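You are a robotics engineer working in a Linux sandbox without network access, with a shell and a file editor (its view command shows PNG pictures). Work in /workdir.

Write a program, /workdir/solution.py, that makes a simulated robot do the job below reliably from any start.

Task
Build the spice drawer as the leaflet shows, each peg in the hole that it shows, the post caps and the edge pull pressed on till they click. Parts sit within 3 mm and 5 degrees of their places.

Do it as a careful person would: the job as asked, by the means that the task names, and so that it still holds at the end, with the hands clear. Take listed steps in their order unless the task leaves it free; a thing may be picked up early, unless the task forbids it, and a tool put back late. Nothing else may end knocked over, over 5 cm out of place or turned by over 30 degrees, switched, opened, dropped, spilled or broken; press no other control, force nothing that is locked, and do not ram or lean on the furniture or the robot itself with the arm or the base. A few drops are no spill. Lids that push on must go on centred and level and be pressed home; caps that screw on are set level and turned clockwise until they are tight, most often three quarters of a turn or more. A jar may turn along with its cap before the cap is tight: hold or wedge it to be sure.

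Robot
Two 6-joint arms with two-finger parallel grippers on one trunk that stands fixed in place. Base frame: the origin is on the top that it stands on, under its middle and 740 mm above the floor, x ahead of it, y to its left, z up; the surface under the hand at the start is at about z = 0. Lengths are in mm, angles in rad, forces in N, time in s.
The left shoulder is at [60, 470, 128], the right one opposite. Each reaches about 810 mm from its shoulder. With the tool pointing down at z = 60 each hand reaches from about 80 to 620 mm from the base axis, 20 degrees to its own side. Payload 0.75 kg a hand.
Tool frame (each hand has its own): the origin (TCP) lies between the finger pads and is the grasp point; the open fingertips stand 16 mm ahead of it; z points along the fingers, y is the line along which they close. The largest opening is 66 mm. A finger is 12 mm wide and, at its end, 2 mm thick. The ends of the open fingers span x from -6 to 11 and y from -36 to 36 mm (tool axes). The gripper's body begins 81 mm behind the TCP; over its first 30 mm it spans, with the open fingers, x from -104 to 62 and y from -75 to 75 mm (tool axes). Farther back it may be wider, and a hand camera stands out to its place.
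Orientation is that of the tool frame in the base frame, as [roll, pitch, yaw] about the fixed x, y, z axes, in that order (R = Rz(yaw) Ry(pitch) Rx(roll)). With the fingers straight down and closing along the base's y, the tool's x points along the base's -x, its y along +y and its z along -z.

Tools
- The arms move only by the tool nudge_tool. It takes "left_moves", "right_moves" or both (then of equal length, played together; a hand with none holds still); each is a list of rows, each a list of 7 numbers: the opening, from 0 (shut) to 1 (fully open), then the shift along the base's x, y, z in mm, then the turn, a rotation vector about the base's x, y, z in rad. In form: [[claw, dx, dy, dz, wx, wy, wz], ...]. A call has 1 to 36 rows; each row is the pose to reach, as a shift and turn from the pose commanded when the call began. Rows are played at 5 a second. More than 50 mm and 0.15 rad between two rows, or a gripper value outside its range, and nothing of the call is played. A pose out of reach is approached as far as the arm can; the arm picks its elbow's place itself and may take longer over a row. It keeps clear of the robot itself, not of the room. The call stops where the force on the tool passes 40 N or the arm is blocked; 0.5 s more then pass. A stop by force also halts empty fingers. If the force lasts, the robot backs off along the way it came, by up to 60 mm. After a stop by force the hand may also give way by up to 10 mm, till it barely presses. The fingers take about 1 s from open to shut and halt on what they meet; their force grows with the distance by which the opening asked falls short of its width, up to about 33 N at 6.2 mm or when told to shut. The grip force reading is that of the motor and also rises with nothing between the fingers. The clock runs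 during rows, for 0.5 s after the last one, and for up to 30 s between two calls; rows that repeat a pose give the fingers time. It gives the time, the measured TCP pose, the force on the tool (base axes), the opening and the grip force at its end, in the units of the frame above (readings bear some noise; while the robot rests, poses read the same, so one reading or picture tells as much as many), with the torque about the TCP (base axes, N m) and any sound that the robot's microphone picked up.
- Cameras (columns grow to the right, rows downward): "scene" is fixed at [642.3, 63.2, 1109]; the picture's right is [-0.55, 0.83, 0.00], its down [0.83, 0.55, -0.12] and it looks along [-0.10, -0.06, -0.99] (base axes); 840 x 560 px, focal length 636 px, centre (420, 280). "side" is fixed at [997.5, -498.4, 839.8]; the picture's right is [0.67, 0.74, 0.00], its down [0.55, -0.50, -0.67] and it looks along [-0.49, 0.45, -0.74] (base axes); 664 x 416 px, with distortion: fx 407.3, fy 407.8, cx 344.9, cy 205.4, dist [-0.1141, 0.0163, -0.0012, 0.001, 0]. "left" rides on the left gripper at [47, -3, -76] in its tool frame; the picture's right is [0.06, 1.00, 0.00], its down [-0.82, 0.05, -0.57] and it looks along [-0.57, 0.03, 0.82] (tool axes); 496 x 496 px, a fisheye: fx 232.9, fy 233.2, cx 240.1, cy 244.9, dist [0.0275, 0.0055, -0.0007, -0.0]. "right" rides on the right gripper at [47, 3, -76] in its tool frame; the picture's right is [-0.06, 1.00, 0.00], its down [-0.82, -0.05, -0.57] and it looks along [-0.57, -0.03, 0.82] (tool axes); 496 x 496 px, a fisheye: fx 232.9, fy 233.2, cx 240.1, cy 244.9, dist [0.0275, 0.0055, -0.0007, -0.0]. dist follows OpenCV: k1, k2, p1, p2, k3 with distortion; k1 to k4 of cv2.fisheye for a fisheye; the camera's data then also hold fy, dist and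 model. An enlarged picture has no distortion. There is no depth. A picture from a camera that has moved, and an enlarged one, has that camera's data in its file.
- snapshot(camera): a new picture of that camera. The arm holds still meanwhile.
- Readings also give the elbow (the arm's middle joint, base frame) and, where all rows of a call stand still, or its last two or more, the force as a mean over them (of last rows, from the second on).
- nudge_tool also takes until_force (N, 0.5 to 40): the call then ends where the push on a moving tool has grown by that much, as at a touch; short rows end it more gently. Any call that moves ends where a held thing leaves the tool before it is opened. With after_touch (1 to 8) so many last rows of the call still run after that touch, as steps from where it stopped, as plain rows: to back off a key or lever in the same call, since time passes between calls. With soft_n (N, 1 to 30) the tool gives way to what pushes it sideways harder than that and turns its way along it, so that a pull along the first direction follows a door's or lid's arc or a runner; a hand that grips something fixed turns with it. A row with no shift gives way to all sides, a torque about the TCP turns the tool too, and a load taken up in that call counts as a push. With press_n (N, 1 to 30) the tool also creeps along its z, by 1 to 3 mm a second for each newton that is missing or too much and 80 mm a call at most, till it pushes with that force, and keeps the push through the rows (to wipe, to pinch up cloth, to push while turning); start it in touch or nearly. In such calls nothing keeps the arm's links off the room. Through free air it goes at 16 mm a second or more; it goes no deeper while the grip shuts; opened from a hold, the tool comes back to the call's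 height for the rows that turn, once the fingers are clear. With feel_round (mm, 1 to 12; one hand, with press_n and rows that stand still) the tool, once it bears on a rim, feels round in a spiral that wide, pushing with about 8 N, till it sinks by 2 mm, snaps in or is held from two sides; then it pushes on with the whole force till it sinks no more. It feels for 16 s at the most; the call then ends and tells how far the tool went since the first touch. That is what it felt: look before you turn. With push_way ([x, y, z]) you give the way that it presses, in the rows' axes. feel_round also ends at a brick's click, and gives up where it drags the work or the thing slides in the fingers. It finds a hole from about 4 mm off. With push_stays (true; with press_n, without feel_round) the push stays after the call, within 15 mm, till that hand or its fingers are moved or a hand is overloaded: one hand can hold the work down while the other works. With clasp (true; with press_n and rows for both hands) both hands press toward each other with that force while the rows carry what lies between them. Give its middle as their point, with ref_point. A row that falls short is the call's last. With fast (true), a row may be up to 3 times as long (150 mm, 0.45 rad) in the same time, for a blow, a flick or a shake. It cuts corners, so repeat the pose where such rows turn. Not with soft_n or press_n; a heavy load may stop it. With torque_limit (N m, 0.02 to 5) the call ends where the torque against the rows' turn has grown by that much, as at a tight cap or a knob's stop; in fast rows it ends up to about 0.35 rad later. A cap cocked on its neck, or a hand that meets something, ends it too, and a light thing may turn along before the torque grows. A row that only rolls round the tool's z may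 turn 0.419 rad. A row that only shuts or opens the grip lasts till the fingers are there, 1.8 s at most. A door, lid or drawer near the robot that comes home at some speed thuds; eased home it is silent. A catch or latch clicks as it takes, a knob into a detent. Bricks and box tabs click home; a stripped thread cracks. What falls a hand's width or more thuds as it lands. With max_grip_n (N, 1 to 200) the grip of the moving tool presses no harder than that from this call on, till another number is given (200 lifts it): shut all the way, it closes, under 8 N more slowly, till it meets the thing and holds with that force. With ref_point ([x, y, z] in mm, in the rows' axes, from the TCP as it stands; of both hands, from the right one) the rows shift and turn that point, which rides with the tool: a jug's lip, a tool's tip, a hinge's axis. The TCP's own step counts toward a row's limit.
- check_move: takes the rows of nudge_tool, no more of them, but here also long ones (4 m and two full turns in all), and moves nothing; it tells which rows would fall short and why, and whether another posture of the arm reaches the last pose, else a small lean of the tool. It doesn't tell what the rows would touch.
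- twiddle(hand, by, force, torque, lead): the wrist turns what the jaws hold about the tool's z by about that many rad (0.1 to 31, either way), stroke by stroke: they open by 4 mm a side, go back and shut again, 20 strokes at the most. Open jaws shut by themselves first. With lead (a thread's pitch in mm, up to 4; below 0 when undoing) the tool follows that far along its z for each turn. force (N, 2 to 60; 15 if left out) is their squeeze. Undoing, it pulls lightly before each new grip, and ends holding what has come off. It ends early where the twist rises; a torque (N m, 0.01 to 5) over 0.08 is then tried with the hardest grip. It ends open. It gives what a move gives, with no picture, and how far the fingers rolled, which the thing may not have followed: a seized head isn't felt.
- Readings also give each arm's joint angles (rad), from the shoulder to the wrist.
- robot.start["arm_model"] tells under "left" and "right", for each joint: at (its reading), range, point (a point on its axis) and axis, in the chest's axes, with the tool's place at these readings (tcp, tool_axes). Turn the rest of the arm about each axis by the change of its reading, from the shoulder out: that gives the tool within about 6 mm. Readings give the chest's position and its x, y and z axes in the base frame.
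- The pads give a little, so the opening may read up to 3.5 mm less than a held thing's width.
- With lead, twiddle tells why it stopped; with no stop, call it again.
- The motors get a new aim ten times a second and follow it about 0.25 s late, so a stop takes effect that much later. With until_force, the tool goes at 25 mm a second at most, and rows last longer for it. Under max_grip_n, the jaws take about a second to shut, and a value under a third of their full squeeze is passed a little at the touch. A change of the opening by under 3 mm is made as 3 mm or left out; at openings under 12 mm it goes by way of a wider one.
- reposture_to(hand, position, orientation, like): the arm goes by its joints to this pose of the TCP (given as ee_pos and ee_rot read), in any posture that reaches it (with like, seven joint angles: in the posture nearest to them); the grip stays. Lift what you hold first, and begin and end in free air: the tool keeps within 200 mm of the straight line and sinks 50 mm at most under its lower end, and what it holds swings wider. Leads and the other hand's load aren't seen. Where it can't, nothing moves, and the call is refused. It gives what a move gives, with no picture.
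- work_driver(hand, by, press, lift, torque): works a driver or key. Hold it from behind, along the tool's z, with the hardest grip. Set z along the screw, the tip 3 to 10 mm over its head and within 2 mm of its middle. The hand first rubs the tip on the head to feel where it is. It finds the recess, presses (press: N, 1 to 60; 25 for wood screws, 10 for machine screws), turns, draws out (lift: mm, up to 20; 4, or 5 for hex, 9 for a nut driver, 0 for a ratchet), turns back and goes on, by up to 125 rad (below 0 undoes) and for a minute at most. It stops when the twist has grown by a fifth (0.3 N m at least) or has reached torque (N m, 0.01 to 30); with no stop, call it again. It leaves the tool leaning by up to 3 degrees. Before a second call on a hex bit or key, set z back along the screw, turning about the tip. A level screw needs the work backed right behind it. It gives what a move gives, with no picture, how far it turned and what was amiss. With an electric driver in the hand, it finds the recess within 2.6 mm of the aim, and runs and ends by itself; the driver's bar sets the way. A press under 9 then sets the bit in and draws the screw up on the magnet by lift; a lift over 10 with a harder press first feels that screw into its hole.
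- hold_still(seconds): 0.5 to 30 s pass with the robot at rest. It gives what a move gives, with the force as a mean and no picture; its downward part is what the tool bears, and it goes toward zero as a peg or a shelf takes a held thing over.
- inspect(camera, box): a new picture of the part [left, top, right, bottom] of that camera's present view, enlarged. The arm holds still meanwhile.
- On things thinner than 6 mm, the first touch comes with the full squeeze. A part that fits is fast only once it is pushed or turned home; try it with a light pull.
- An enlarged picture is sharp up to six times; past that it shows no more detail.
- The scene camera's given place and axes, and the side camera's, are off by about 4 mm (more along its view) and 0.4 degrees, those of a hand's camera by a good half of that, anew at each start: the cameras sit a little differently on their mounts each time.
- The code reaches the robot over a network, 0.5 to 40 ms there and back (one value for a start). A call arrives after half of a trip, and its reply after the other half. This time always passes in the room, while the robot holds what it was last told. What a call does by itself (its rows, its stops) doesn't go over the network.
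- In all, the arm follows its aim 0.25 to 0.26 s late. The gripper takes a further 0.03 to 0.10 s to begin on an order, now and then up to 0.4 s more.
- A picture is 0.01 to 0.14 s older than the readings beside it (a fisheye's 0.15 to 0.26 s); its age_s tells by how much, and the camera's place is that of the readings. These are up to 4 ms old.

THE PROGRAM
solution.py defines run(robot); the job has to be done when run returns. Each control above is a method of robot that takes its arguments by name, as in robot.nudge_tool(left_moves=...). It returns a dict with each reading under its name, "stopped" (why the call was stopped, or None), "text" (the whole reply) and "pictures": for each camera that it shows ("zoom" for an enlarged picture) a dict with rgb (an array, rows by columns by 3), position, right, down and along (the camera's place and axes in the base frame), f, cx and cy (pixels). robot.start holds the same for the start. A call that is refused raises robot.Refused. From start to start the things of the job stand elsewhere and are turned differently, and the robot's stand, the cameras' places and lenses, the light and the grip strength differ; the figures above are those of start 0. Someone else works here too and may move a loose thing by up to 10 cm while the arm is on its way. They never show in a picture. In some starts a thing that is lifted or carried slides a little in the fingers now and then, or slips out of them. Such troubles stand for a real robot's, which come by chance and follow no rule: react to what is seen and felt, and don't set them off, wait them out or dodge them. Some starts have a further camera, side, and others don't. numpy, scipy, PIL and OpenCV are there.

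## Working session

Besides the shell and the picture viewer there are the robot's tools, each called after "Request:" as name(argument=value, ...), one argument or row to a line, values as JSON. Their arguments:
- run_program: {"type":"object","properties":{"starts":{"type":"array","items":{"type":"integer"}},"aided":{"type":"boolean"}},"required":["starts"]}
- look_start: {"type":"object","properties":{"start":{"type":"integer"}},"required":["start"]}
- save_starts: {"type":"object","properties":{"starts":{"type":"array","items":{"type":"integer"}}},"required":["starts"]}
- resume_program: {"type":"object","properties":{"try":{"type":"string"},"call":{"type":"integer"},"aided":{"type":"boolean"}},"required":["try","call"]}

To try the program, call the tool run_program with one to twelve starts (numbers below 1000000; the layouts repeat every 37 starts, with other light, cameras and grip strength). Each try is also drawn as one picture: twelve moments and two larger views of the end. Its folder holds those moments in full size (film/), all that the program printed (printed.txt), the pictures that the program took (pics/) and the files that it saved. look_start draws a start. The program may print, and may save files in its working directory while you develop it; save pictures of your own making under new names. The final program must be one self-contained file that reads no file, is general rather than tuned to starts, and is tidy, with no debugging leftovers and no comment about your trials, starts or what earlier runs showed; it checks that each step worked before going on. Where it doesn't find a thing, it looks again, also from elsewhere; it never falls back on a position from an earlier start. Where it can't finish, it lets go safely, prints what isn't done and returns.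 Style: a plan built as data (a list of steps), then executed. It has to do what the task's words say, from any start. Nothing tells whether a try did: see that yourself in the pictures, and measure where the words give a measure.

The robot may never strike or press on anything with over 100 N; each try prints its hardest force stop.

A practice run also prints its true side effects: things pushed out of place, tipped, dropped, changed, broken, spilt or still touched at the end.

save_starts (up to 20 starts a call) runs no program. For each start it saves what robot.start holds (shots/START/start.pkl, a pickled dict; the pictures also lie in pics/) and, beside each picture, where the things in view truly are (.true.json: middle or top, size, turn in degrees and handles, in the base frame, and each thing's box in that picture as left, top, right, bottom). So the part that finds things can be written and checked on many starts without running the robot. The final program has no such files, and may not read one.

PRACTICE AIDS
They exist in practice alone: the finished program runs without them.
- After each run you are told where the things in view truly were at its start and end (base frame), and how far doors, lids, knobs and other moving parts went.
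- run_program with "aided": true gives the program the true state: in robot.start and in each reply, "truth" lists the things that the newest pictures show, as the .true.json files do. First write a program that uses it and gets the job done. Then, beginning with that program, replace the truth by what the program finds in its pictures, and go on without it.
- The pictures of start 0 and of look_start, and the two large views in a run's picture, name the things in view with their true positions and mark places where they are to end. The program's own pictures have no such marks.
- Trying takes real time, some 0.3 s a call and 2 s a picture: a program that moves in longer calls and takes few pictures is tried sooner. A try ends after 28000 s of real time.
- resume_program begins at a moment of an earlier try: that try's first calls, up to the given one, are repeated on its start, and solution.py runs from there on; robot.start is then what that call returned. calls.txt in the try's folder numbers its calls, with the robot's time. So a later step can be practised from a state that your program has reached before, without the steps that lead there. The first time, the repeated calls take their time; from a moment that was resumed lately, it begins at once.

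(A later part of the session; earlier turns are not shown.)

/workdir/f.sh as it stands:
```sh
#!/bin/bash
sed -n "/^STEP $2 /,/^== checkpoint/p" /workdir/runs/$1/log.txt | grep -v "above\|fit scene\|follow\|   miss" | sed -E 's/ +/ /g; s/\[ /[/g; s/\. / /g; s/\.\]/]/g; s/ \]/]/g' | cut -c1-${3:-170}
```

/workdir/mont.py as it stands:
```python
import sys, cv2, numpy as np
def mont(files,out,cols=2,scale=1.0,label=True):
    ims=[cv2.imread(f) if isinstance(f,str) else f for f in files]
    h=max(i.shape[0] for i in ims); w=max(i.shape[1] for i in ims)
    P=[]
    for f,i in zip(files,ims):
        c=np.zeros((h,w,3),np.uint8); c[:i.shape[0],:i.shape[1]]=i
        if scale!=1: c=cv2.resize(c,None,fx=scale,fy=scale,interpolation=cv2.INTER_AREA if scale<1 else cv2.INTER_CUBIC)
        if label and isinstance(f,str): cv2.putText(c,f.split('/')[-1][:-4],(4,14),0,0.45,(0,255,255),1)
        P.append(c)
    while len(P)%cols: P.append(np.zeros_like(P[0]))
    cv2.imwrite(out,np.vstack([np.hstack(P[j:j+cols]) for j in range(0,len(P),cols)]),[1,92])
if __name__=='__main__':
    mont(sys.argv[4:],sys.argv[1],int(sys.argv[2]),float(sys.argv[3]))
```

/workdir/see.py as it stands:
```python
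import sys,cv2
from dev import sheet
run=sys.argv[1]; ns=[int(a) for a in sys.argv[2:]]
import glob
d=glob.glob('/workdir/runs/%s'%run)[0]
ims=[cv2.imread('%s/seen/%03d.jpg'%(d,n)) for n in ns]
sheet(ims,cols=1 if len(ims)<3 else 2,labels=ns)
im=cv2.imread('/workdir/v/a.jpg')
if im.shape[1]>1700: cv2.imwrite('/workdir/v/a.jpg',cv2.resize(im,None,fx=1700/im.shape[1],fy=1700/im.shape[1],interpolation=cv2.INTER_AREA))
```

```bash
cd /workdir && for s in 16 17 18; do ./f.sh 036_start52 $s 150 | grep -v '^ *#' | head -40; done
```

```text
STEP 16 the cap at (108, -128) on the drawer bottom
 route 7.5 [505.9 245 27.1] [('l', array([-12.8, 0 , 11.9]), 'h0 p0.13 r0'), ('r', array([21.9, -0 , 2.8]), 'h180 p1.44 r0')]
 closed l 27.5 off [0.6 0.4 -2.3 -0.2 -0.2 0] F 32.9
 closed r 27.5 off [1.3 -1.1 0.9 0.2 -0.1 0.1] F 33.7
 look [-3.2 -1.6 52] tilt [-0.2 -0.7 0] F [-0.7 0.2 0.2] call 1066
 look [0.5 -1.7 20.6] tilt [-3.7 2.7 0] F [-2.4 0.6 1.5] call 1069
 near [3 4.8 15.9] tilt [-7.1 7.1 -0.1] F [-1.2 0.4 1.5] call 1070
 down [3.7 3.1 8.1] tilt [-7.2 7.3 -0.1] F [0.3 1.1 3.4] call 1071
 drawn [-1.2 -1.6 7.9] tilt [-7.2 7.2 -0.1] F [3.8 -4.5 0.2] call 1072
 level [-1.2 -2.6 5] tilt [0.7 -1.4 -0.2] F [6 -1.9 0.4] call 1073
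 back [0.6 -0.3 1.8] tilt [0 -0.1 0.2] F [-4 0.5 2.1] call 1074
 force 4 [0.6 1.8 2] tilt [0.2 0.1 -0.3] F [-4.3 -0.7 6.5] call 1075
 force 8 [0.5 0.8 1.5] tilt [0 0.2 -0.7] F [-0.8 -0.6 10.5] call 1076
 force 12 [-0.2 1.4 0.4] tilt [0.1 -0.5 -1] F [-2.6 -3.1 12.6] call 1077
 force 16 [-0.3 1.2 0.2] tilt [0.3 -1.1 -1.4] F [-2 -3 15.1] call 1078
 force 20 [-0.3 1.6 -0] tilt [0.3 -1.5 -1.8] F [-4.4 -4 19.9] call 1079
 force 24 [-0.1 1.6 -0.3] tilt [0.5 -1.7 -2] F [-4.4 -3.8 24.4] call 1080
 force 28 [0.2 1.9 -0.6] tilt [0.7 -1.9 -2.2] F [-3.5 -3.4 29] call 1081
 look [0.8 0.3 1.9] tilt [-0.3 -1.9 -0.6] F [0.3 0.2 0.4] call 1084
 seat cap 0.65/214 [-0.5 -0.2 0.2 0.6 0.2 0.1]
== checkpoint 17 call 1090 robot time 1631.2 real 2087 cpu 268
STEP 17 the cap at (108, 128) on the drawer bottom
 route 4.2 [506 298.5 27.1] [('l', array([0 , 8.8, 9.7]), 'h-90 p0.92 r0')]
 closed l 27.5 off [0.4 -0.6 -1.4 0.1 0.1 -0] F 32.6
 shifted in the fingers [-6.8 0.6 1.6 0.2 1.1 -0.3]
 look [0.5 7.7 54.4] tilt [1.5 0 -0.2] F [0.4 -0.3 1.5] call 1109
 look [0.8 0.3 20.9] tilt [3.5 3.3 -0.1] F [1.3 -0.9 0.9] call 1112
 near [3.5 -5.2 14.8] tilt [7.2 7.2 0.2] F [-2.5 2 -1.6] call 1113
 down [3.7 -5.4 12.7] tilt [6.8 7.3 0.2] F [1.1 -1.7 2.1] call 1114
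 drawn [-1.3 0.8 12.3] tilt [6.6 7.2 0.3] F [0.8 4.7 1.2] call 1115
 level [-14 10.8 10.6] tilt [-1.8 -1.1 -1.4] F [2.5 -0.5 3] call 1116
 back [-10.1 6.1 11.5] tilt [-0.8 -0.1 -1.5] F [-0.6 -2.8 6.8] call 1117
 drawn [-21.6 15.5 14.6] tilt [6.5 7.7 -1.8] F [0.5 -0.2 0.5] call 1118
 level [-26.4 21.1 3] tilt [-1 -1 -2.8] F [-0.7 0.7 1.1] call 1119
 back [-22.3 15.5 1.4] tilt [-0.1 0.1 -2.9] F [0 -7.1 4.1] call 1120
 force 4 [-21.5 14.4 1.8] tilt [-0.3 0 -2.8] F [-1.1 -4.6 6.3] call 1121
 force 8 [-17.8 15.3 2] tilt [0.1 0.5 -3.9] F [0.4 -11.4 4.7] call 1122
 force 12 [-16.6 14.4 2.3] tilt [0.2 0.5 -4.9] F [-2.8 -10.4 8.4] call 1123
 force 16 [-15.6 11.3 2.7] tilt [0.2 0.4 -5.8] F [-4.6 -12 11.9] call 1124
 force 20 [-14.4 9.6 3.2] tilt [0.3 0.2 -6.9] F [-5.5 -13.7 14.9] call 1125
 ! 1126 nudge_tool ["left joints allow a turn about the tool's z of: [4.189, -1.745]", 'stops so far: 2, the hardest at 45 N', 'stopped in row 5 (left
 look [-17.2 13.1 4.6] tilt [-0.3 1.2 -7.6] F [-0.4 -1.6 -2] call 1129
TROUBLE the cap didn't go home call 1129
 route 1.3 [297.1 500 312.4] [('l', array([-0.8, 0.1, 10.3]), 'h-90 p0.93 r0')]
 look [-0.4 3.8 52.8] tilt [-0.3 0.1 0] F [-2.4 3.6 -0.9] call 1144
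 look [0.1 -0.3 21.5] tilt [3.4 3.4 -0.1] F [-0.2 0.6 0.9] call 1147
 near [3.6 -3.3 10.5] tilt [7.1 6.5 -0.1] F [1.7 -2.1 0.3] call 1148
 down [3.7 -4.7 10.9] tilt [6.7 7.2 0.1] F [3 -3.7 2] call 1149
 drawn [-0.5 1.6 11.3] tilt [6.7 6.9 -0.1] F [0.8 3.9 2.6] call 1150
 level [-12.2 10.6 10.7] tilt [-1.6 -1 -1.1] F [-0.7 2.3 4] call 1151
 back [-9.2 5.4 11.3] tilt [-0.8 0.3 -1.5] F [1.1 -4.6 6.8] call 1152
 drawn [-21.3 16.6 14.6] tilt [6.4 7.7 -1.8] F [0.2 0.4 0.5] call 1153
 level [-24.9 22.4 3.1] tilt [-0.7 -1.1 -2.6] F [-0.2 -0.1 1.3] call 1154
 back [-22.5 19.5 2.2] tilt [0.2 0.2 -2.8] F [-1.5 -5.5 3.5] call 1155
 force 4 [-22.3 19.5 2.4] tilt [0.1 0.3 -2.8] F [-7.9 -1.4 8.6] call 1156
 force 8 [-21.1 19.9 2.5] tilt [0.7 0.8 -3.9] F [-7 -7.1 7.4] call 1157
 force 12 [-20.7 19.8 2.6] tilt [0.8 0.8 -5] F [-15.1 -5.1 10.6] call 1158
 ! 1159 nudge_tool ["left joints allow a turn about the tool's z of: [4.189, -1.745]", 'stops so far: 3, the hardest at 45 N', 'stopped in row 9 (left
 look [-22.9 16.8 9.3] tilt [1.1 1.1 -5.7] F [-0.6 0.4 -2] call 1162
TROUBLE the cap didn't go home call 1162
 route 1.3 [299.5 500.2 313] [('l', array([-0.8, 0 , 10.3]), 'h-90 p0.93 r0')]
```

```bash
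cd /workdir && grep -n "^STEP\|^== \|TROUBLE" runs/036_start52/log.txt | tail -30; ./f.sh 036_start52 17 200 | head -24
```

```text
368:STEP 7 the post at (-108, 128) on the drawer bottom
412:== checkpoint 08 call 510 robot time 686.2 real 719 cpu 89
413:STEP 8 the drawer within reach
446:== checkpoint 09 call 543 robot time 743.0 real 824 cpu 102
447:STEP 9 the ribbed side panel at (0, -128) on the drawer bottom
479:TROUBLE the ribbed side panel met with too much force call 578
518:TROUBLE the ribbed side panel didn't find its way in call 614
536:TROUBLE the fingers didn't close on the ribbed side panel call 640
576:== checkpoint 10 call 714 robot time 1045.3 real 1233 cpu 143
577:STEP 10 the plain side panel at (0, 128) on the drawer bottom
616:== checkpoint 11 call 779 robot time 1153.4 real 1357 cpu 154
617:STEP 11 the oak front panel at (108, 0) on the drawer bottom
656:== checkpoint 12 call 826 robot time 1228.3 real 1461 cpu 170
657:STEP 12 the back panel at (-108, 0) on the drawer bottom
691:== checkpoint 13 call 871 robot time 1297.5 real 1558 cpu 182
692:STEP 13 the long divider at (-2, 0) on the drawer bottom
741:== checkpoint 14 call 927 robot time 1387.2 real 1712 cpu 209
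742:STEP 14 the short divider at (-35, -64) on the drawer bottom
781:== checkpoint 15 call 979 robot time 1463.4 real 1832 cpu 231
782:STEP 15 the short divider at (35, -64) on the drawer bottom
819:== checkpoint 16 call 1031 robot time 1533.9 real 1940 cpu 247
820:STEP 16 the cap at (108, -128) on the drawer bottom
856:== checkpoint 17 call 1090 robot time 1631.2 real 2087 cpu 268
857:STEP 17 the cap at (108, 128) on the drawer bottom
890:TROUBLE the cap didn't go home call 1129
924:TROUBLE the cap didn't go home call 1162
957:TROUBLE the cap didn't go home call 1195
989:TROUBLE the cap didn't go home call 1227
1021:TROUBLE the cap didn't go home call 1259
1051:TROUBLE the cap didn't slip over its seat call 1285
STEP 17 the cap at (108, 128) on the drawer bottom
 route 4.2 [506 298.5 27.1] [('l', array([0 , 8.8, 9.7]), 'h-90 p0.92 r0')]
 #312 hand left drawer 0.83/137 cap 0.81/197 [0.4 -1.9 0 -0.4 -0 -0.6] cam [-0.2 2.6 -0.7 0.5 0.1 0.3]
 #313 hand left drawer 0.87/69 cap 0.83/205 [-0 -0.8 0 -0.4 -0 0.4] cam [0 -0.1 0 0 -0.1 0]
 closed l 27.5 off [0.4 -0.6 -1.4 0.1 0.1 -0] F 32.6
 #314 hand left cap 0.74/289 [-1 0.5 0.5 0.1 -0.2 -0]
 #315 hand left cap 0.80/290 [1.9 0.3 -3.7 0.1 18.2 -0]
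 #316 hand left drawer 0.86/1 cap 0.68/263 [-0.8 -0 0.7 0.2 0.5 0] cam [-0.1 0.2 -1.5 -0.2 0.1 -0.2]
 #317 hand left drawer 0.86/1 cap 0.83/271 [-6.8 0.6 1.6 0.2 1.1 -0.3] cam [-0.1 0.2 -1.5 -0.2 0.1 -0.2]
 shifted in the fingers [-6.8 0.6 1.6 0.2 1.1 -0.3]
 look [0.5 7.7 54.4] tilt [1.5 0 -0.2] F [0.4 -0.3 1.5] call 1109
 #318 hand left drawer 0.90/7 cap 0.82/347 [-0.3 0.1 0.1 0 0 -0] cam [-0.1 0.4 -0.3 -0 0.3 0.1]
 look [0.8 0.3 20.9] tilt [3.5 3.3 -0.1] F [1.3 -0.9 0.9] call 1112
 near [3.5 -5.2 14.8] tilt [7.2 7.2 0.2] F [-2.5 2 -1.6] call 1113
 down [3.7 -5.4 12.7] tilt [6.8 7.3 0.2] F [1.1 -1.7 2.1] call 1114
 drawn [-1.3 0.8 12.3] tilt [6.6 7.2 0.3] F [0.8 4.7 1.2] call 1115
 level [-14 10.8 10.6] tilt [-1.8 -1.1 -1.4] F [2.5 -0.5 3] call 1116
 back [-10.1 6.1 11.5] tilt [-0.8 -0.1 -1.5] F [-0.6 -2.8 6.8] call 1117
 drawn [-21.6 15.5 14.6] tilt [6.5 7.7 -1.8] F [0.5 -0.2 0.5] call 1118
 level [-26.4 21.1 3] tilt [-1 -1 -2.8] F [-0.7 0.7 1.1] call 1119
 back [-22.3 15.5 1.4] tilt [-0.1 0.1 -2.9] F [0 -7.1 4.1] call 1120
 force 4 [-21.5 14.4 1.8] tilt [-0.3 0 -2.8] F [-1.1 -4.6 6.3] call 1121
 force 8 [-17.8 15.3 2] tilt [0.1 0.5 -3.9] F [0.4 -11.4 4.7] call 1122
 force 12 [-16.6 14.4 2.3] tilt [0.2 0.5 -4.9] F [-2.8 -10.4 8.4] call 1123
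```

```bash
cd /workdir && ./py see.py 036_start52 314 315 317 318
```

```text
(no output)
```

View /workdir/v/a.jpg

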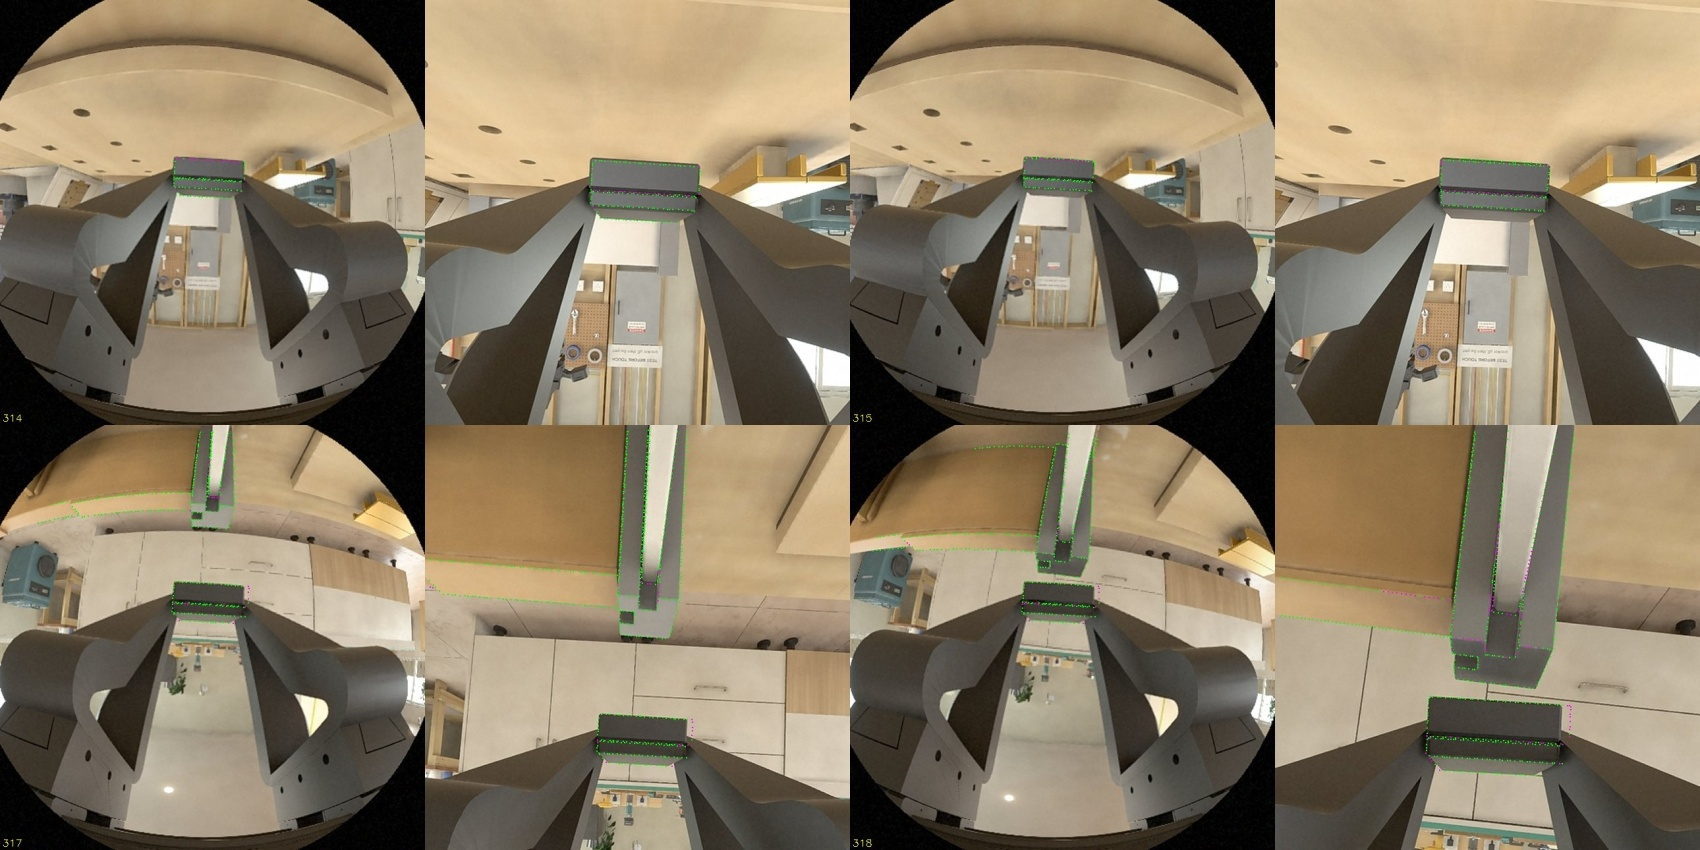

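```bash
cd /workdir && for d in runs/0[23]*; do n=$(grep -c "^STEP" $d/log.txt 2>/dev/null); s=$(grep -c "left the tool\|slipped out" $d/log.txt 2>/dev/null); [ "${n:-0}" -gt 0 ] && echo -n "$(basename $d):$n/$s  "; done; echo; grep -n -B3 -A3 "left the tool" runs/036_start51/log.txt | cut -c1-420; ls runs/036_start51 | head -30
```

```text
020_start0:6/0  023_start0:9/0  024_start0:6/0  025_start0:1/0  027_start1:8/0  027_start2:9/0  030_start40:8/0  030_start41:4/0  035_start44:2/0  035_start46:11/0  035_start47:11/0  035_start48:10/0  036_start49:11/1  036_start50:14/0  036_start51:11/2  036_start52:18/0  
57-  closed l 16.6 off [-0.4 -0.3 -1.1  0.1  0.2 -0. ] F 32.6
58-  #32 hand left peg 0.76/246 [-0.4  0.3  0.6 -0.7  0.7 -0. ] err[-3.2 -0.5  0.9]
59-  #33 hand left peg 0.77/246 [-0.5  0.3  0.7 -0.7  0.7 -0. ] err[-3.2 -0.6  1. ]
60:   ! 70 nudge_tool ["left joints allow a turn about the tool's z of: [4.363, -1.745]", 'heard: thud', 'stopped in row 21 (left hand): the held thing left the tool; the commanded pose is now the measured one']
61-TROUBLE the left arm met something call 70
62-  #34 fit scene 0.88/530 [492.   -1.8  22.   -0.   -0.    2.3]
63-  follow drawer bottom 0.88 [-0. -0. -0. -0. -0. -0.] from home [-0.   0.1 -0.  -0.  -0.  -0. ]
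--
511-  #175 hand right post 0.78/536 [-0.8  0.7  1.  -0.2  0.3 -0.1] err[-1.9 -0.5  0.6]
512-  #176 hand right post 0.75/527 [-0.6  0.2 -0.2  0.1  0.   0. ] err[-2.2 -1.  -0.4]
513-  closed r 20.9 off [ 1.3 -0.4 -0.3 -0.3  0.2 -0. ] F 32.8
514:   ! 600 nudge_tool ["right joints allow a turn about the tool's z of: [3.142, -2.967]", 'stopped in row 13 (right hand): the held thing left the tool; the commanded pose is now the measured one']
515-TROUBLE the right arm met something call 600
516-  #177 fit scene 0.82/731 [492.   -1.7  22.   -0.   -0.    2.3]
517-  follow drawer bottom 0.82 [ 0. -0.  0. -0. -0.  0.] from home [-0.1  0.2 -0.  -0.  -0.   0. ]
calls.txt
cp_00.pkl
cp_01.pkl
cp_02.pkl
cp_03.pkl
cp_04.pkl
cp_05.pkl
cp_06.pkl
cp_07.pkl
cp_08.pkl
cp_09.pkl
cp_10.pkl
film
film.png
log.txt
misses.pkl
pics
printed.txt
seen
solution.py
```

```bash
cd /workdir && sed -n '50,62p;500,516p' runs/036_start51/log.txt | cut -c1-250; sed -n '62,72p;590,602p' runs/036_start51/calls.txt | cut -c1-150; grep -n "shifted in the" runs/03[56]*/log.txt | cut -c1-120; grep -n -B6 "slipped out" runs/036_start49/log.txt | cut -c1-200
```

```text
  #28 fit scene 0.88/530 [492.   -1.8  22.   -0.   -0.    2.3]
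  follow drawer bottom 0.88 [ 0.  0. -0. -0. -0. -0.] from home [-0.   0.1 -0.  -0.  -0.  -0. ]
  #29 fit scene 0.84/1627 [502.6 279.7  19.   -0.   -0.    0.1]
  follow tray 0.84 [-0.  0. -0.  0. -0. -0.] 
 route 0.0 [472.5 252.7  19. ] [('l', array([-0. , -2.3, 31.5]), 'h90 p0.39 r0')]
  #30 hand left peg 0.70/221 [-0.1  1.1 -0.1  0.6 -0.  -0. ] err[-3.7 -0.5 -0.2] cam [ 0.   0.6 -1.1 -0.1 -0.1 -0.1]
  #31 hand left peg 0.71/219 [ 0.   0.3 -0.1  0.1  0.1  0. ] err[-3.6 -0.2 -0.3] cam [-0.2 -0.1 -0.2  0.   0.   0.1]
  closed l 16.6 off [-0.4 -0.3 -1.1  0.1  0.2 -0. ] F 32.6
  #32 hand left peg 0.76/246 [-0.4  0.3  0.6 -0.7  0.7 -0. ] err[-3.2 -0.5  0.9]
  #33 hand left peg 0.77/246 [-0.5  0.3  0.7 -0.7  0.7 -0. ] err[-3.2 -0.6  1. ]
   ! 70 nudge_tool ["left joints allow a turn about the tool's z of: [4.363, -1.745]", 'heard: thud', 'stopped in row 21 (left hand): the held thing left the tool; the commanded pose is now the measured one']
TROUBLE the left arm met something call 70
  #34 fit scene 0.88/530 [492.   -1.8  22.   -0.   -0.    2.3]
STEP 4 the post at (108, -128) on the drawer bottom
  #169 fit scene 0.82/731 [492.   -1.7  22.   -0.   -0.    2.3]
  follow drawer bottom 0.82 [-0.  0.  0. -0. -0.  0.] from home [-0.1  0.2 -0.  -0.  -0.   0. ]
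  #170 fit scene 0.86/1479 [502.5 279.8  19.   -0.   -0.    0.1]
  follow tray 0.86 [-0.  0. -0. -0. -0. -0.] 
 route 3.8 [402.6 252.8  19. ] [('l', array([ 3. ,  0. , 77.2]), 'h180 p0.52 r0'), ('r', array([-5.2,  0. , 35. ]), 'h0 p1.05 r0')]
  #171 hand left drawer 0.85/90 post 0.92/266 [-0.   0.1 -0.1 -0.1 -0.2 -0.4] err[-3.7 -1.   0.1] cam [ 0.1  0.2 -0.7 -0.1 -0.  -0.2]
  #172 hand left drawer 0.91/105 post 0.93/267 [ 0.2 -0.2 -0.   0.2 -0.   0.2] err[-3.5 -1.3  0. ] cam [ 1.1  0.4 -1.  -0.1 -0.3  0. ]
  closed l 21.1 off [ 0.9  0.4 -0.3  0.   0.2 -0.2] F 32.6
  #173 hand left post 0.94/301 [ 0.1  0.1  1.3  0.  -0.1  0.1] err[-3.  -1.9  1.4]
  #174 hand left post 0.88/326 [-0.3  0.1  0.4  0.1 -2.2  0.1] err[-2.4 -1.9  0.2]
  #175 hand right post 0.78/536 [-0.8  0.7  1.  -0.2  0.3 -0.1] err[-1.9 -0.5  0.6]
  #176 hand right post 0.75/527 [-0.6  0.2 -0.2  0.1  0.   0. ] err[-2.2 -1.  -0.4]
  closed r 20.9 off [ 1.3 -0.4 -0.3 -0.3  0.2 -0. ] F 32.8
   ! 600 nudge_tool ["right joints allow a turn about the tool's z of: [3.142, -2.967]", 'stopped in row 13 (right hand): the held thing left the tool; the commanded pose is now the measured one']
TROUBLE the right arm met something call 600
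  #177 fit scene 0.82/731 [492.   -1.7  22.   -0.   -0.    2.3]
62 94.0 s snapshot
63 94.0 s inspect
64 95.8 s nudge_tool
65 97.4 s nudge_tool
66 98.7 s nudge_tool
67 100.7 s nudge_tool
68 100.7 s snapshot
69 100.8 s inspect
70 106.2 s nudge_tool
71 107.5 s nudge_tool
72 108.9 s nudge_tool
590 769.6 s nudge_tool
591 769.6 s snapshot
592 769.7 s inspect
593 770.9 s nudge_tool
594 772.6 s nudge_tool
595 774.0 s nudge_tool
596 775.3 s nudge_tool
597 776.5 s nudge_tool
598 778.6 s nudge_tool
599 784.0 s nudge_tool
600 787.1 s nudge_tool
601 788.4 s nudge_tool
602 789.8 s nudge_tool
runs/036_start50/log.txt:461:  shifted in the fingers [ 0.   0.5  7.1 -0.3 -4.2  0.3]
runs/036_start50/log.txt:484:  shifted in the fingers [-0.3  0.2 -2.4 -0.1 18.1  0.3]
runs/036_start51/log.txt:632:  shifted in the fingers [-0.3  0.2 -4.5 -0.2 -0.4 -0.2]
runs/036_start51/log.txt:1040:  shifted in the fingers [-4.7  0.3 -8.2 -2.5 19.3  0.7]
runs/036_start51/log.txt:1089:  shifted in the fingers [ -2.8  -0.1 -14.7  -2.2  21.    0.5]
runs/036_start51/log.txt:1142:  shifted in the fingers [ 0.5 -1.3  9.9  0.1 21.8 -0.1]
runs/036_start51/log.txt:1161:  shifted in the fingers [-6.   0.8 -2.2  0.2  1.  -0.5]
runs/036_start51/log.txt:1167:  shifted in the fingers [ 6.1  0.1 -2.4  0.1 -2.3  0.4]
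runs/036_start51/log.txt:1181:  shifted in the fingers [ -1.7  -0.6  -1.9   0.4 -15.9  -0.3]
runs/036_start51/log.txt:1195:  shifted in the fingers [  5.7  -0.3   0.7  -0.3 -13.5  -0.3]
runs/036_start51/log.txt:1215:  shifted in the fingers [-6.8 -0.2  7.2 -0.  -7.3 -0.2]
runs/036_start51/log.txt:1222:  shifted in the fingers [ 2.2  0.  -0.1  0.1  4.4  0.2]
runs/036_start51/log.txt:1228:  shifted in the fingers [-0.  -0.5 -5.7  0.5 -2.1 -0.1]
runs/036_start51/log.txt:1249:  shifted in the fingers [ 0.6 -1.1 16.7 -0.7 21.3  0.4]
runs/036_start51/log.txt:1267:  shifted in the fingers [ -0.1   1.3 -13.6   0.9   0.   -0.1]
runs/036_start51/log.txt:1278:  shifted in the fingers [  0.2  -0.1   2.8   0.1 -11.6  -0.2]
runs/036_start52/log.txt:77:  shifted in the fingers [-0.7  0.1  0.8 -0.3  4.  -0. ]
runs/036_start52/log.txt:292:  shifted in the fingers [ -1.    0.1 -14.3  -0.2  -0.9  -0.8]
runs/036_start52/log.txt:464:  shifted in the fingers [ 2.  -0.1  5.1 -0.5  3.3 -0. ]
runs/036_start52/log.txt:495:  shifted in the fingers [  0.2  -0.1  -3.3   0.8 -19.    0.3]
runs/036_start52/log.txt:504:  shifted in the fingers [ 4.3  0.7  8.3 -0.3 -6.2  0.7]
runs/036_start52/log.txt:588:  shifted in the fingers [-3.2  0.6 11.5 -0.2 -1.1  0.1]
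runs/036_start52/log.txt:687:  shifted in the fingers [-0.1  0.4 12.1 -0.4  2.1  0.4]
runs/036_start52/log.txt:754:  shifted in the fingers [ 1.   0.2  6.4 -0.6 -0.2  0.2]
runs/036_start52/log.txt:870:  shifted in the fingers [-6.8  0.6  1.6  0.2  1.1 -0.3]
runs/036_start52/log.txt:1038:  shifted in the fingers [ 5.5 -0.4 -9.4 -0.4 11.2  0.3]
```

```bash
cd /workdir && ./f.sh 036_start50 13 220 | head -24; cat dev.py rp.py | head -90
```

```text
STEP 13 the long divider at (-2, 0) on the drawer bottom
 route 2.5 [565.8 -344.2 9] [('r', array([-10.4, 0 , 39.8]), 'h180 p0.26 r1')]
 #207 hand right drawer 0.71/70 long 0.84/485 [0 0.1 0 -0.2 0 0.1] err[-8.7 -9.2 0] cam [0.3 1.3 -0.8 0.5 0 -0]
 ribs long divider [23.3 -2.8]
 #208 hand right drawer 0.75/65 long 0.75/660 [-0 0.1 0 -0.1 0 0] err[-8.8 -9.2 0] cam [0.1 0.5 -0.1 0.2 -0 0.1]
 closed r 4.9 off [0.2 -0.5 -0.8 -0.1 -0.1 0.1] F 33.3
 #209 hand right long 0.81/343 [0 -0.1 1 -0.2 1 0] err[-8.7 -8.4 0.3]
 travel r [0.9 1 0.2 -0.2 1.9 -2.1] vias 0 short inf [13.9 18.9]
TROUBLE no clear way for the right arm call 695
 route 2.5 [313.4 -506.6 287.8] [('r', array([-10.6, 0 , 38]), 'h179 p0.25 r1')]
 travel r [0.9 1 0.2 -0.2 1.9 -2.1] vias 0 short inf [30 18.9]
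TROUBLE no clear way for the right arm call 705
 route 2.5 [312.8 -506.8 287.5] [('r', array([-10.6, 0 , 38]), 'h179 p0.25 r1')]
 travel r [0.9 1 0.2 -0.2 1.9 -2.1] vias 0 short inf [30 18.9]
TROUBLE no clear way for the right arm call 714
 route 2.5 [312.9 -506.8 287.7] [('r', array([-10.6, 0 , 38]), 'h179 p0.25 r1')]
 travel r [0.9 1 0.2 -0.2 1.9 -2.1] vias 0 short inf [30 18.9]
TROUBLE no clear way for the right arm call 723
 route 2.5 [313.2 -506.7 288.1] [('r', array([-10.6, 0 , 38]), 'h179 p0.25 r1')]
 travel r [0.9 1 0.2 -0.2 1.9 -2.1] vias 0 short inf [30 18.9]
TROUBLE no clear way for the right arm call 732
 route 2.5 [313.4 -506.6 288.4] [('r', array([-10.6, 0 , 38]), 'h179 p0.25 r1')]
 travel r [0.9 1 0.2 -0.2 1.9 -2.1] vias 0 short inf [30 18.9]
TROUBLE no clear way for the right arm call 741
import os, json, pickle, glob, sys
for _f in ['geo','cam','shapes','fit','find','kinds','plan']:
    if os.path.exists(f'/workdir/src/{_f}.py'): exec(compile(open(f'/workdir/src/{_f}.py').read(),f'/workdir/src/{_f}.py','exec'))
from mont import mont
np.set_printoptions(precision=2, suppress=True, linewidth=170)
def loadpic(f):
    p=json.load(open(f[:-4]+'.json')); p['rgb']=cv2.imread(f)[...,::-1].copy(); return p
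def bgr(x): return np.ascontiguousarray(x[...,::-1])
def grid_plan(view,cam,frame,x0,x1,y0,y1,z,res,step=10):
    xs=np.arange(x0,x1,res); ys=np.arange(y0,y1,res)
    im=bgr(plan_view(view,cam,frame,xs,ys,z)[0])
    for x in np.arange(np.ceil(x0/step)*step,x1,step):
        r=int(round((x-x0)/res)); im[r,::4]=(255,255,0); cv2.putText(im,'%d'%x,(0,r),0,.35,(0,0,255),1)
    for y in np.arange(np.ceil(y0/step)*step,y1,step):
        c=int(round((y-y0)/res)); im[::4,c]=(255,255,0); cv2.putText(im,'%d'%y,(c,10),0,.35,(0,0,255),1)
    return im
def overlay(sight,view,scale=1,dots=True):
    im=bgr(view.rgb)
    if scale!=1: im=cv2.resize(im,None,fx=scale,fy=scale,interpolation=cv2.INTER_CUBIC)
    for b in sight.bodies:
        if not b.used: continue
        P,D=sight.outline(b,view,5/scale)
        if not len(P): continue
        _,uv,n=sight.normals(b,view,P,D); pl,st=sight.steps(view,uv,n,3)
        ok=((st>FAINT*1.5)&(np.abs(pl)<1.3)).any(1)
        for p,o in zip(uv,ok):
            q=np.round((p+.5)*scale-.5).astype(int)
            if 0<=q[0]<im.shape[1] and 0<=q[1]<im.shape[0]: im[q[1],q[0]:q[0]+2]=im[q[1]:q[1]+2,q[0]][:1]=(0,255,0) if o else (255,0,255)
    return im
def mkview(d):
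    v=View.__new__(View); v.__dict__.update(d); v.cache={}; return v
def load(run=None):
    run=run or sorted(glob.glob('/workdir/runs/*/data.pkl'))[-1][:-9]
    if not os.path.isdir(run): run=glob.glob(f'/workdir/runs/{run}_*')[0]
    S=pickle.load(open(run+'/data.pkl','rb'))
    for s in S:
        if 'view' in s: s['view']=mkview(s['view'])
    return S
def sheet(ims,out='v/a.jpg',cols=3,labels=None):
    h=max(i.shape[0] for i in ims); w=max(i.shape[1] for i in ims); rows=-(-len(ims)//cols)
    M=np.zeros((rows*h,cols*w,3),np.uint8)
    for k,i in enumerate(ims):
        r,c=divmod(k,cols); M[r*h:r*h+i.shape[0],c*w:c*w+i.shape[1]]=i
        if labels: cv2.putText(M,str(labels[k]),(c*w+3,r*h+i.shape[0]-6),0,.5,(0,255,255),1)
    cv2.imwrite('/workdir/'+out,M,[1,88])
def bright(im,g=.6): return (255*(im/255.)**g).astype(np.uint8)
def fit_params(make,p0,sights,iters=3,sig=1.0,reach=4):
    """make(p)->Shape; sights: list of (Sight, body). Coordinate-free Gauss-Newton over shape params by score sampling."""
    p=np.array(p0,float)
    def score(p,ref=False):
        sh=make(*p); tot=0
        for S,b in sights:
            b.shape=sh
            if ref: S.refine((reach,2))
            for v in S.views:
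                P,D=S.outline(b,v,2.0)
                if len(P):
                    pl,st=S.steps(v,*S.normals(b,v,P,D)[1:],3)
                    tot+=(np.clip(st/.1,0,1)*np.exp(-(pl/1.2)**2)).max(1).mean()
        return tot
    for it in range(iters):
        score(p,True)
        for k in range(len(p)):
            ds=np.arange(-10,11)*sig/10/(1+it); sc=[score(p+np.eye(len(p))[k]*d) for d in ds]
            p[k]+=ds[np.argmax(np.convolve(sc,[.25,.5,.25],'same'))]
        print(p,score(p,True))
    return p
def truth(s):
    D=[]
    for f in glob.glob(f'/workdir/shots/{s}/pics/*.true.json'):
        for t in json.load(open(f))['things']:
            if not any(t['name']==u['name'] and t['centre']==u['centre'] for u in D): D.append(t)
    return D
SURVEY=[0,1,3,4,8,13,20,21,23,29,35,36]
class Fake:
    """Scene pictures of a survey run; enlargements are cut from its tiles."""
    def __init__(s,start,run='018'):
        d=f'/workdir/runs/{run}_start{start}/pics/'; s.p=loadpic(sorted(glob.glob(d+'*_scene.png'))[-1])
        t=[cv2.imread(f)[...,::-1] for f in sorted(glob.glob(d+'*_zoom.png'))]
        s.big=np.vstack([np.hstack(t[4*i:4*i+4]) for i in range(4)]); s.k=s.big.shape[1]/s.p['rgb'].shape[1]
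        s.hands={h:loadpic(sorted(glob.glob(d+f'*_{h}.png'))[-1]) for h in ('left','right')}
    def picture(s,camera,box=None):
        if camera!='scene': return View(s.hands[camera])
        if box is None: return View(s.p)
        l,t,r,b=[int(round(x)) for x in box]; h,w=s.p['rgb'].shape[:2]; z=w/(r-l); m=s.k/z
        M=np.array([[m,0,l*s.k+.5*m-.5],[0,m,t*s.k+.5*m-.5]])
        src=cv2.GaussianBlur(s.big,(0,0),.4*m) if m>1.2 else s.big
        rgb=cv2.warpAffine(src,M,(w,h),flags=cv2.INTER_CUBIC|cv2.WARP_INVERSE_MAP)
        return View(dict(s.p,rgb=rgb,f=s.p['f']*z,cx=(s.p['cx']-l)*z,cy=(s.p['cy']-t)*z))
"""offline replay of from_hand dumps"""
```

```bash
cd /workdir && for r in 036_start52 036_start50 036_start51 036_start49 024_start0; do echo "== $r"; awk '/^STEP/{printf "\n%s %s %s: ",$2,$4,$5} /^ *near /{printf " |1:"} /^ *near2/{printf " 2:"} /^ *rub/{printf "r"} /TROUBLE/{printf " T"}' runs/$r/log.txt | grep "r$\|:r"; done; ./f.sh 036_start52 10 140 | grep -v "^ *#"
```

```text
== 036_start52
9 ribbed side:  |1:r 2:rrrrr T |1:r 2:rrrrrrrrrrr T T |1:r 2:r
10 plain side:  |1:rr 2:rrrrr
11 oak front:  |1:r 2:rrrrrrr
12 back panel:  |1:rr 2:rrrr
13 long divider:  |1:r 2:rrrr |1:rr 2:rrr
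14 short divider:  |1:r 2:r |1:r 2:r
15 short divider:  |1:r 2:r |1:rr 2:rr
== 036_start50
9 ribbed side:  |1:r 2:rrrrrrrrr
10 plain side:  |1:r 2:r
11 oak front:  |1:rr 2:rr
12 back panel:  |1:rr 2:rrrrrr T |1:rr 2:r
== 036_start51
9 ribbed side:  |1:r 2:r
10 plain side:  |1:rr 2:rrrrrr T |1:r 2:rrrrrrrrr T |1:rr 2:rrrrrrrrrr T |1:rr 2:rrrrrrrrr T |1:rr 2:rrrrrr T |1:rrrr 2:rrrrrrrrrrr T
== 036_start49
9 ribbed side:  |1:r 2:r
10 plain side:  |1:rrrr 2:rrrrrrrrr T T T T T T
== 024_start0
10 side panel:  |1:r 2:r
11 front panel:  |1:r 2:rr
12 panel [-108.:  |1:r 2:r
13 divider [-2.5:  |1:rr 2:r |1:r 2:r
14 divider [-35.:  |1:r 2:r |1:rr 2:rrr
15 divider [:  |1:r 2:r |1:rrrrr 2:rr
STEP 10 the plain side panel at (0, 128) on the drawer bottom
 route 2.8 [479.6 -392.2 9] [('r', array([-16.2, 0 , 54.2]), 'h-0 p0.79 r1'), ('l', array([27 , 0 , 55.2]), 'h180 p0.52 r1')]
 closed r 5.1 off [-0.4 0.7 -0.9 -0.3 -0.1 0.1] F 32.9
 shifted in the fingers [-3.2 0.6 11.5 -0.2 -1.1 0.1]
 closed l 5.1 off [-0.4 -0.5 -0 -0.4 -0.2 -0] F 32.2
 look [2.7 3.7 126] tilt [0.2 -1.7 0.1] F [-2.2 3 -0.9] call 751
 look [-2.2 0.6 92.4] tilt [-0.5 2.8 0.1] F [4.1 -5.8 -0.5] call 754
 near [-2.6 1 84.9] tilt [-0.2 3 0] F [2.6 -4.8 0.7] call 755
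 rub [-1.5 -0.1 78] tilt [-0.3 2.8 0.1] F [0.9 -3.4 -0.1] call 756
 rub [-1.7 -0.4 74.1] tilt [-0.6 2.6 0.4] F [0.2 -1.6 -2.2] call 757
 look [1.1 0.5 71.5] tilt [-0.8 3.1 0.4] F [3.3 -3.3 -1] call 760
 near2 [1.4 -0.8 82.4] tilt [-0.8 3.1 0.4] F [3.3 -3.3 -1] call 760
 rub [2 -3 78.2] tilt [-0.2 1.8 0.7] F [0.7 -0.1 -3.4] call 761
 rub [1.9 -2.9 77.3] tilt [-0.4 1.6 0.4] F [-0.4 0.6 -3] call 762
 rub [1.5 -2.9 77.2] tilt [-0.1 1.6 0.5] F [1 -0.8 -0.4] call 763
 rub [1.9 -3.5 77.4] tilt [-0.4 1.4 0.4] F [-0.5 1.8 -2.1] call 764
 rub [2.3 -2.9 76.9] tilt [-0.1 1.4 0.5] F [2.4 -3.6 -0.9] call 765
 look [-0 0.6 70.7] tilt [-0.2 0.4 0.3] F [-2 4.2 -1.3] call 768
 home [-1.8 -0.1 3.2] tilt [-0.2 0.5 0.2] F [-2.1 0.6 9.8] call 769
 look [-3.7 -0.4 0.6] tilt [-0.2 2 0.1] F [-2.1 0.6 9.8] call 771
 seat plain side panel 0.93/366 [0 0.2 0.9 1.6 -0.1 -0.1]
== checkpoint 11 call 779 robot time 1153.4 real 1357 cpu 154
```

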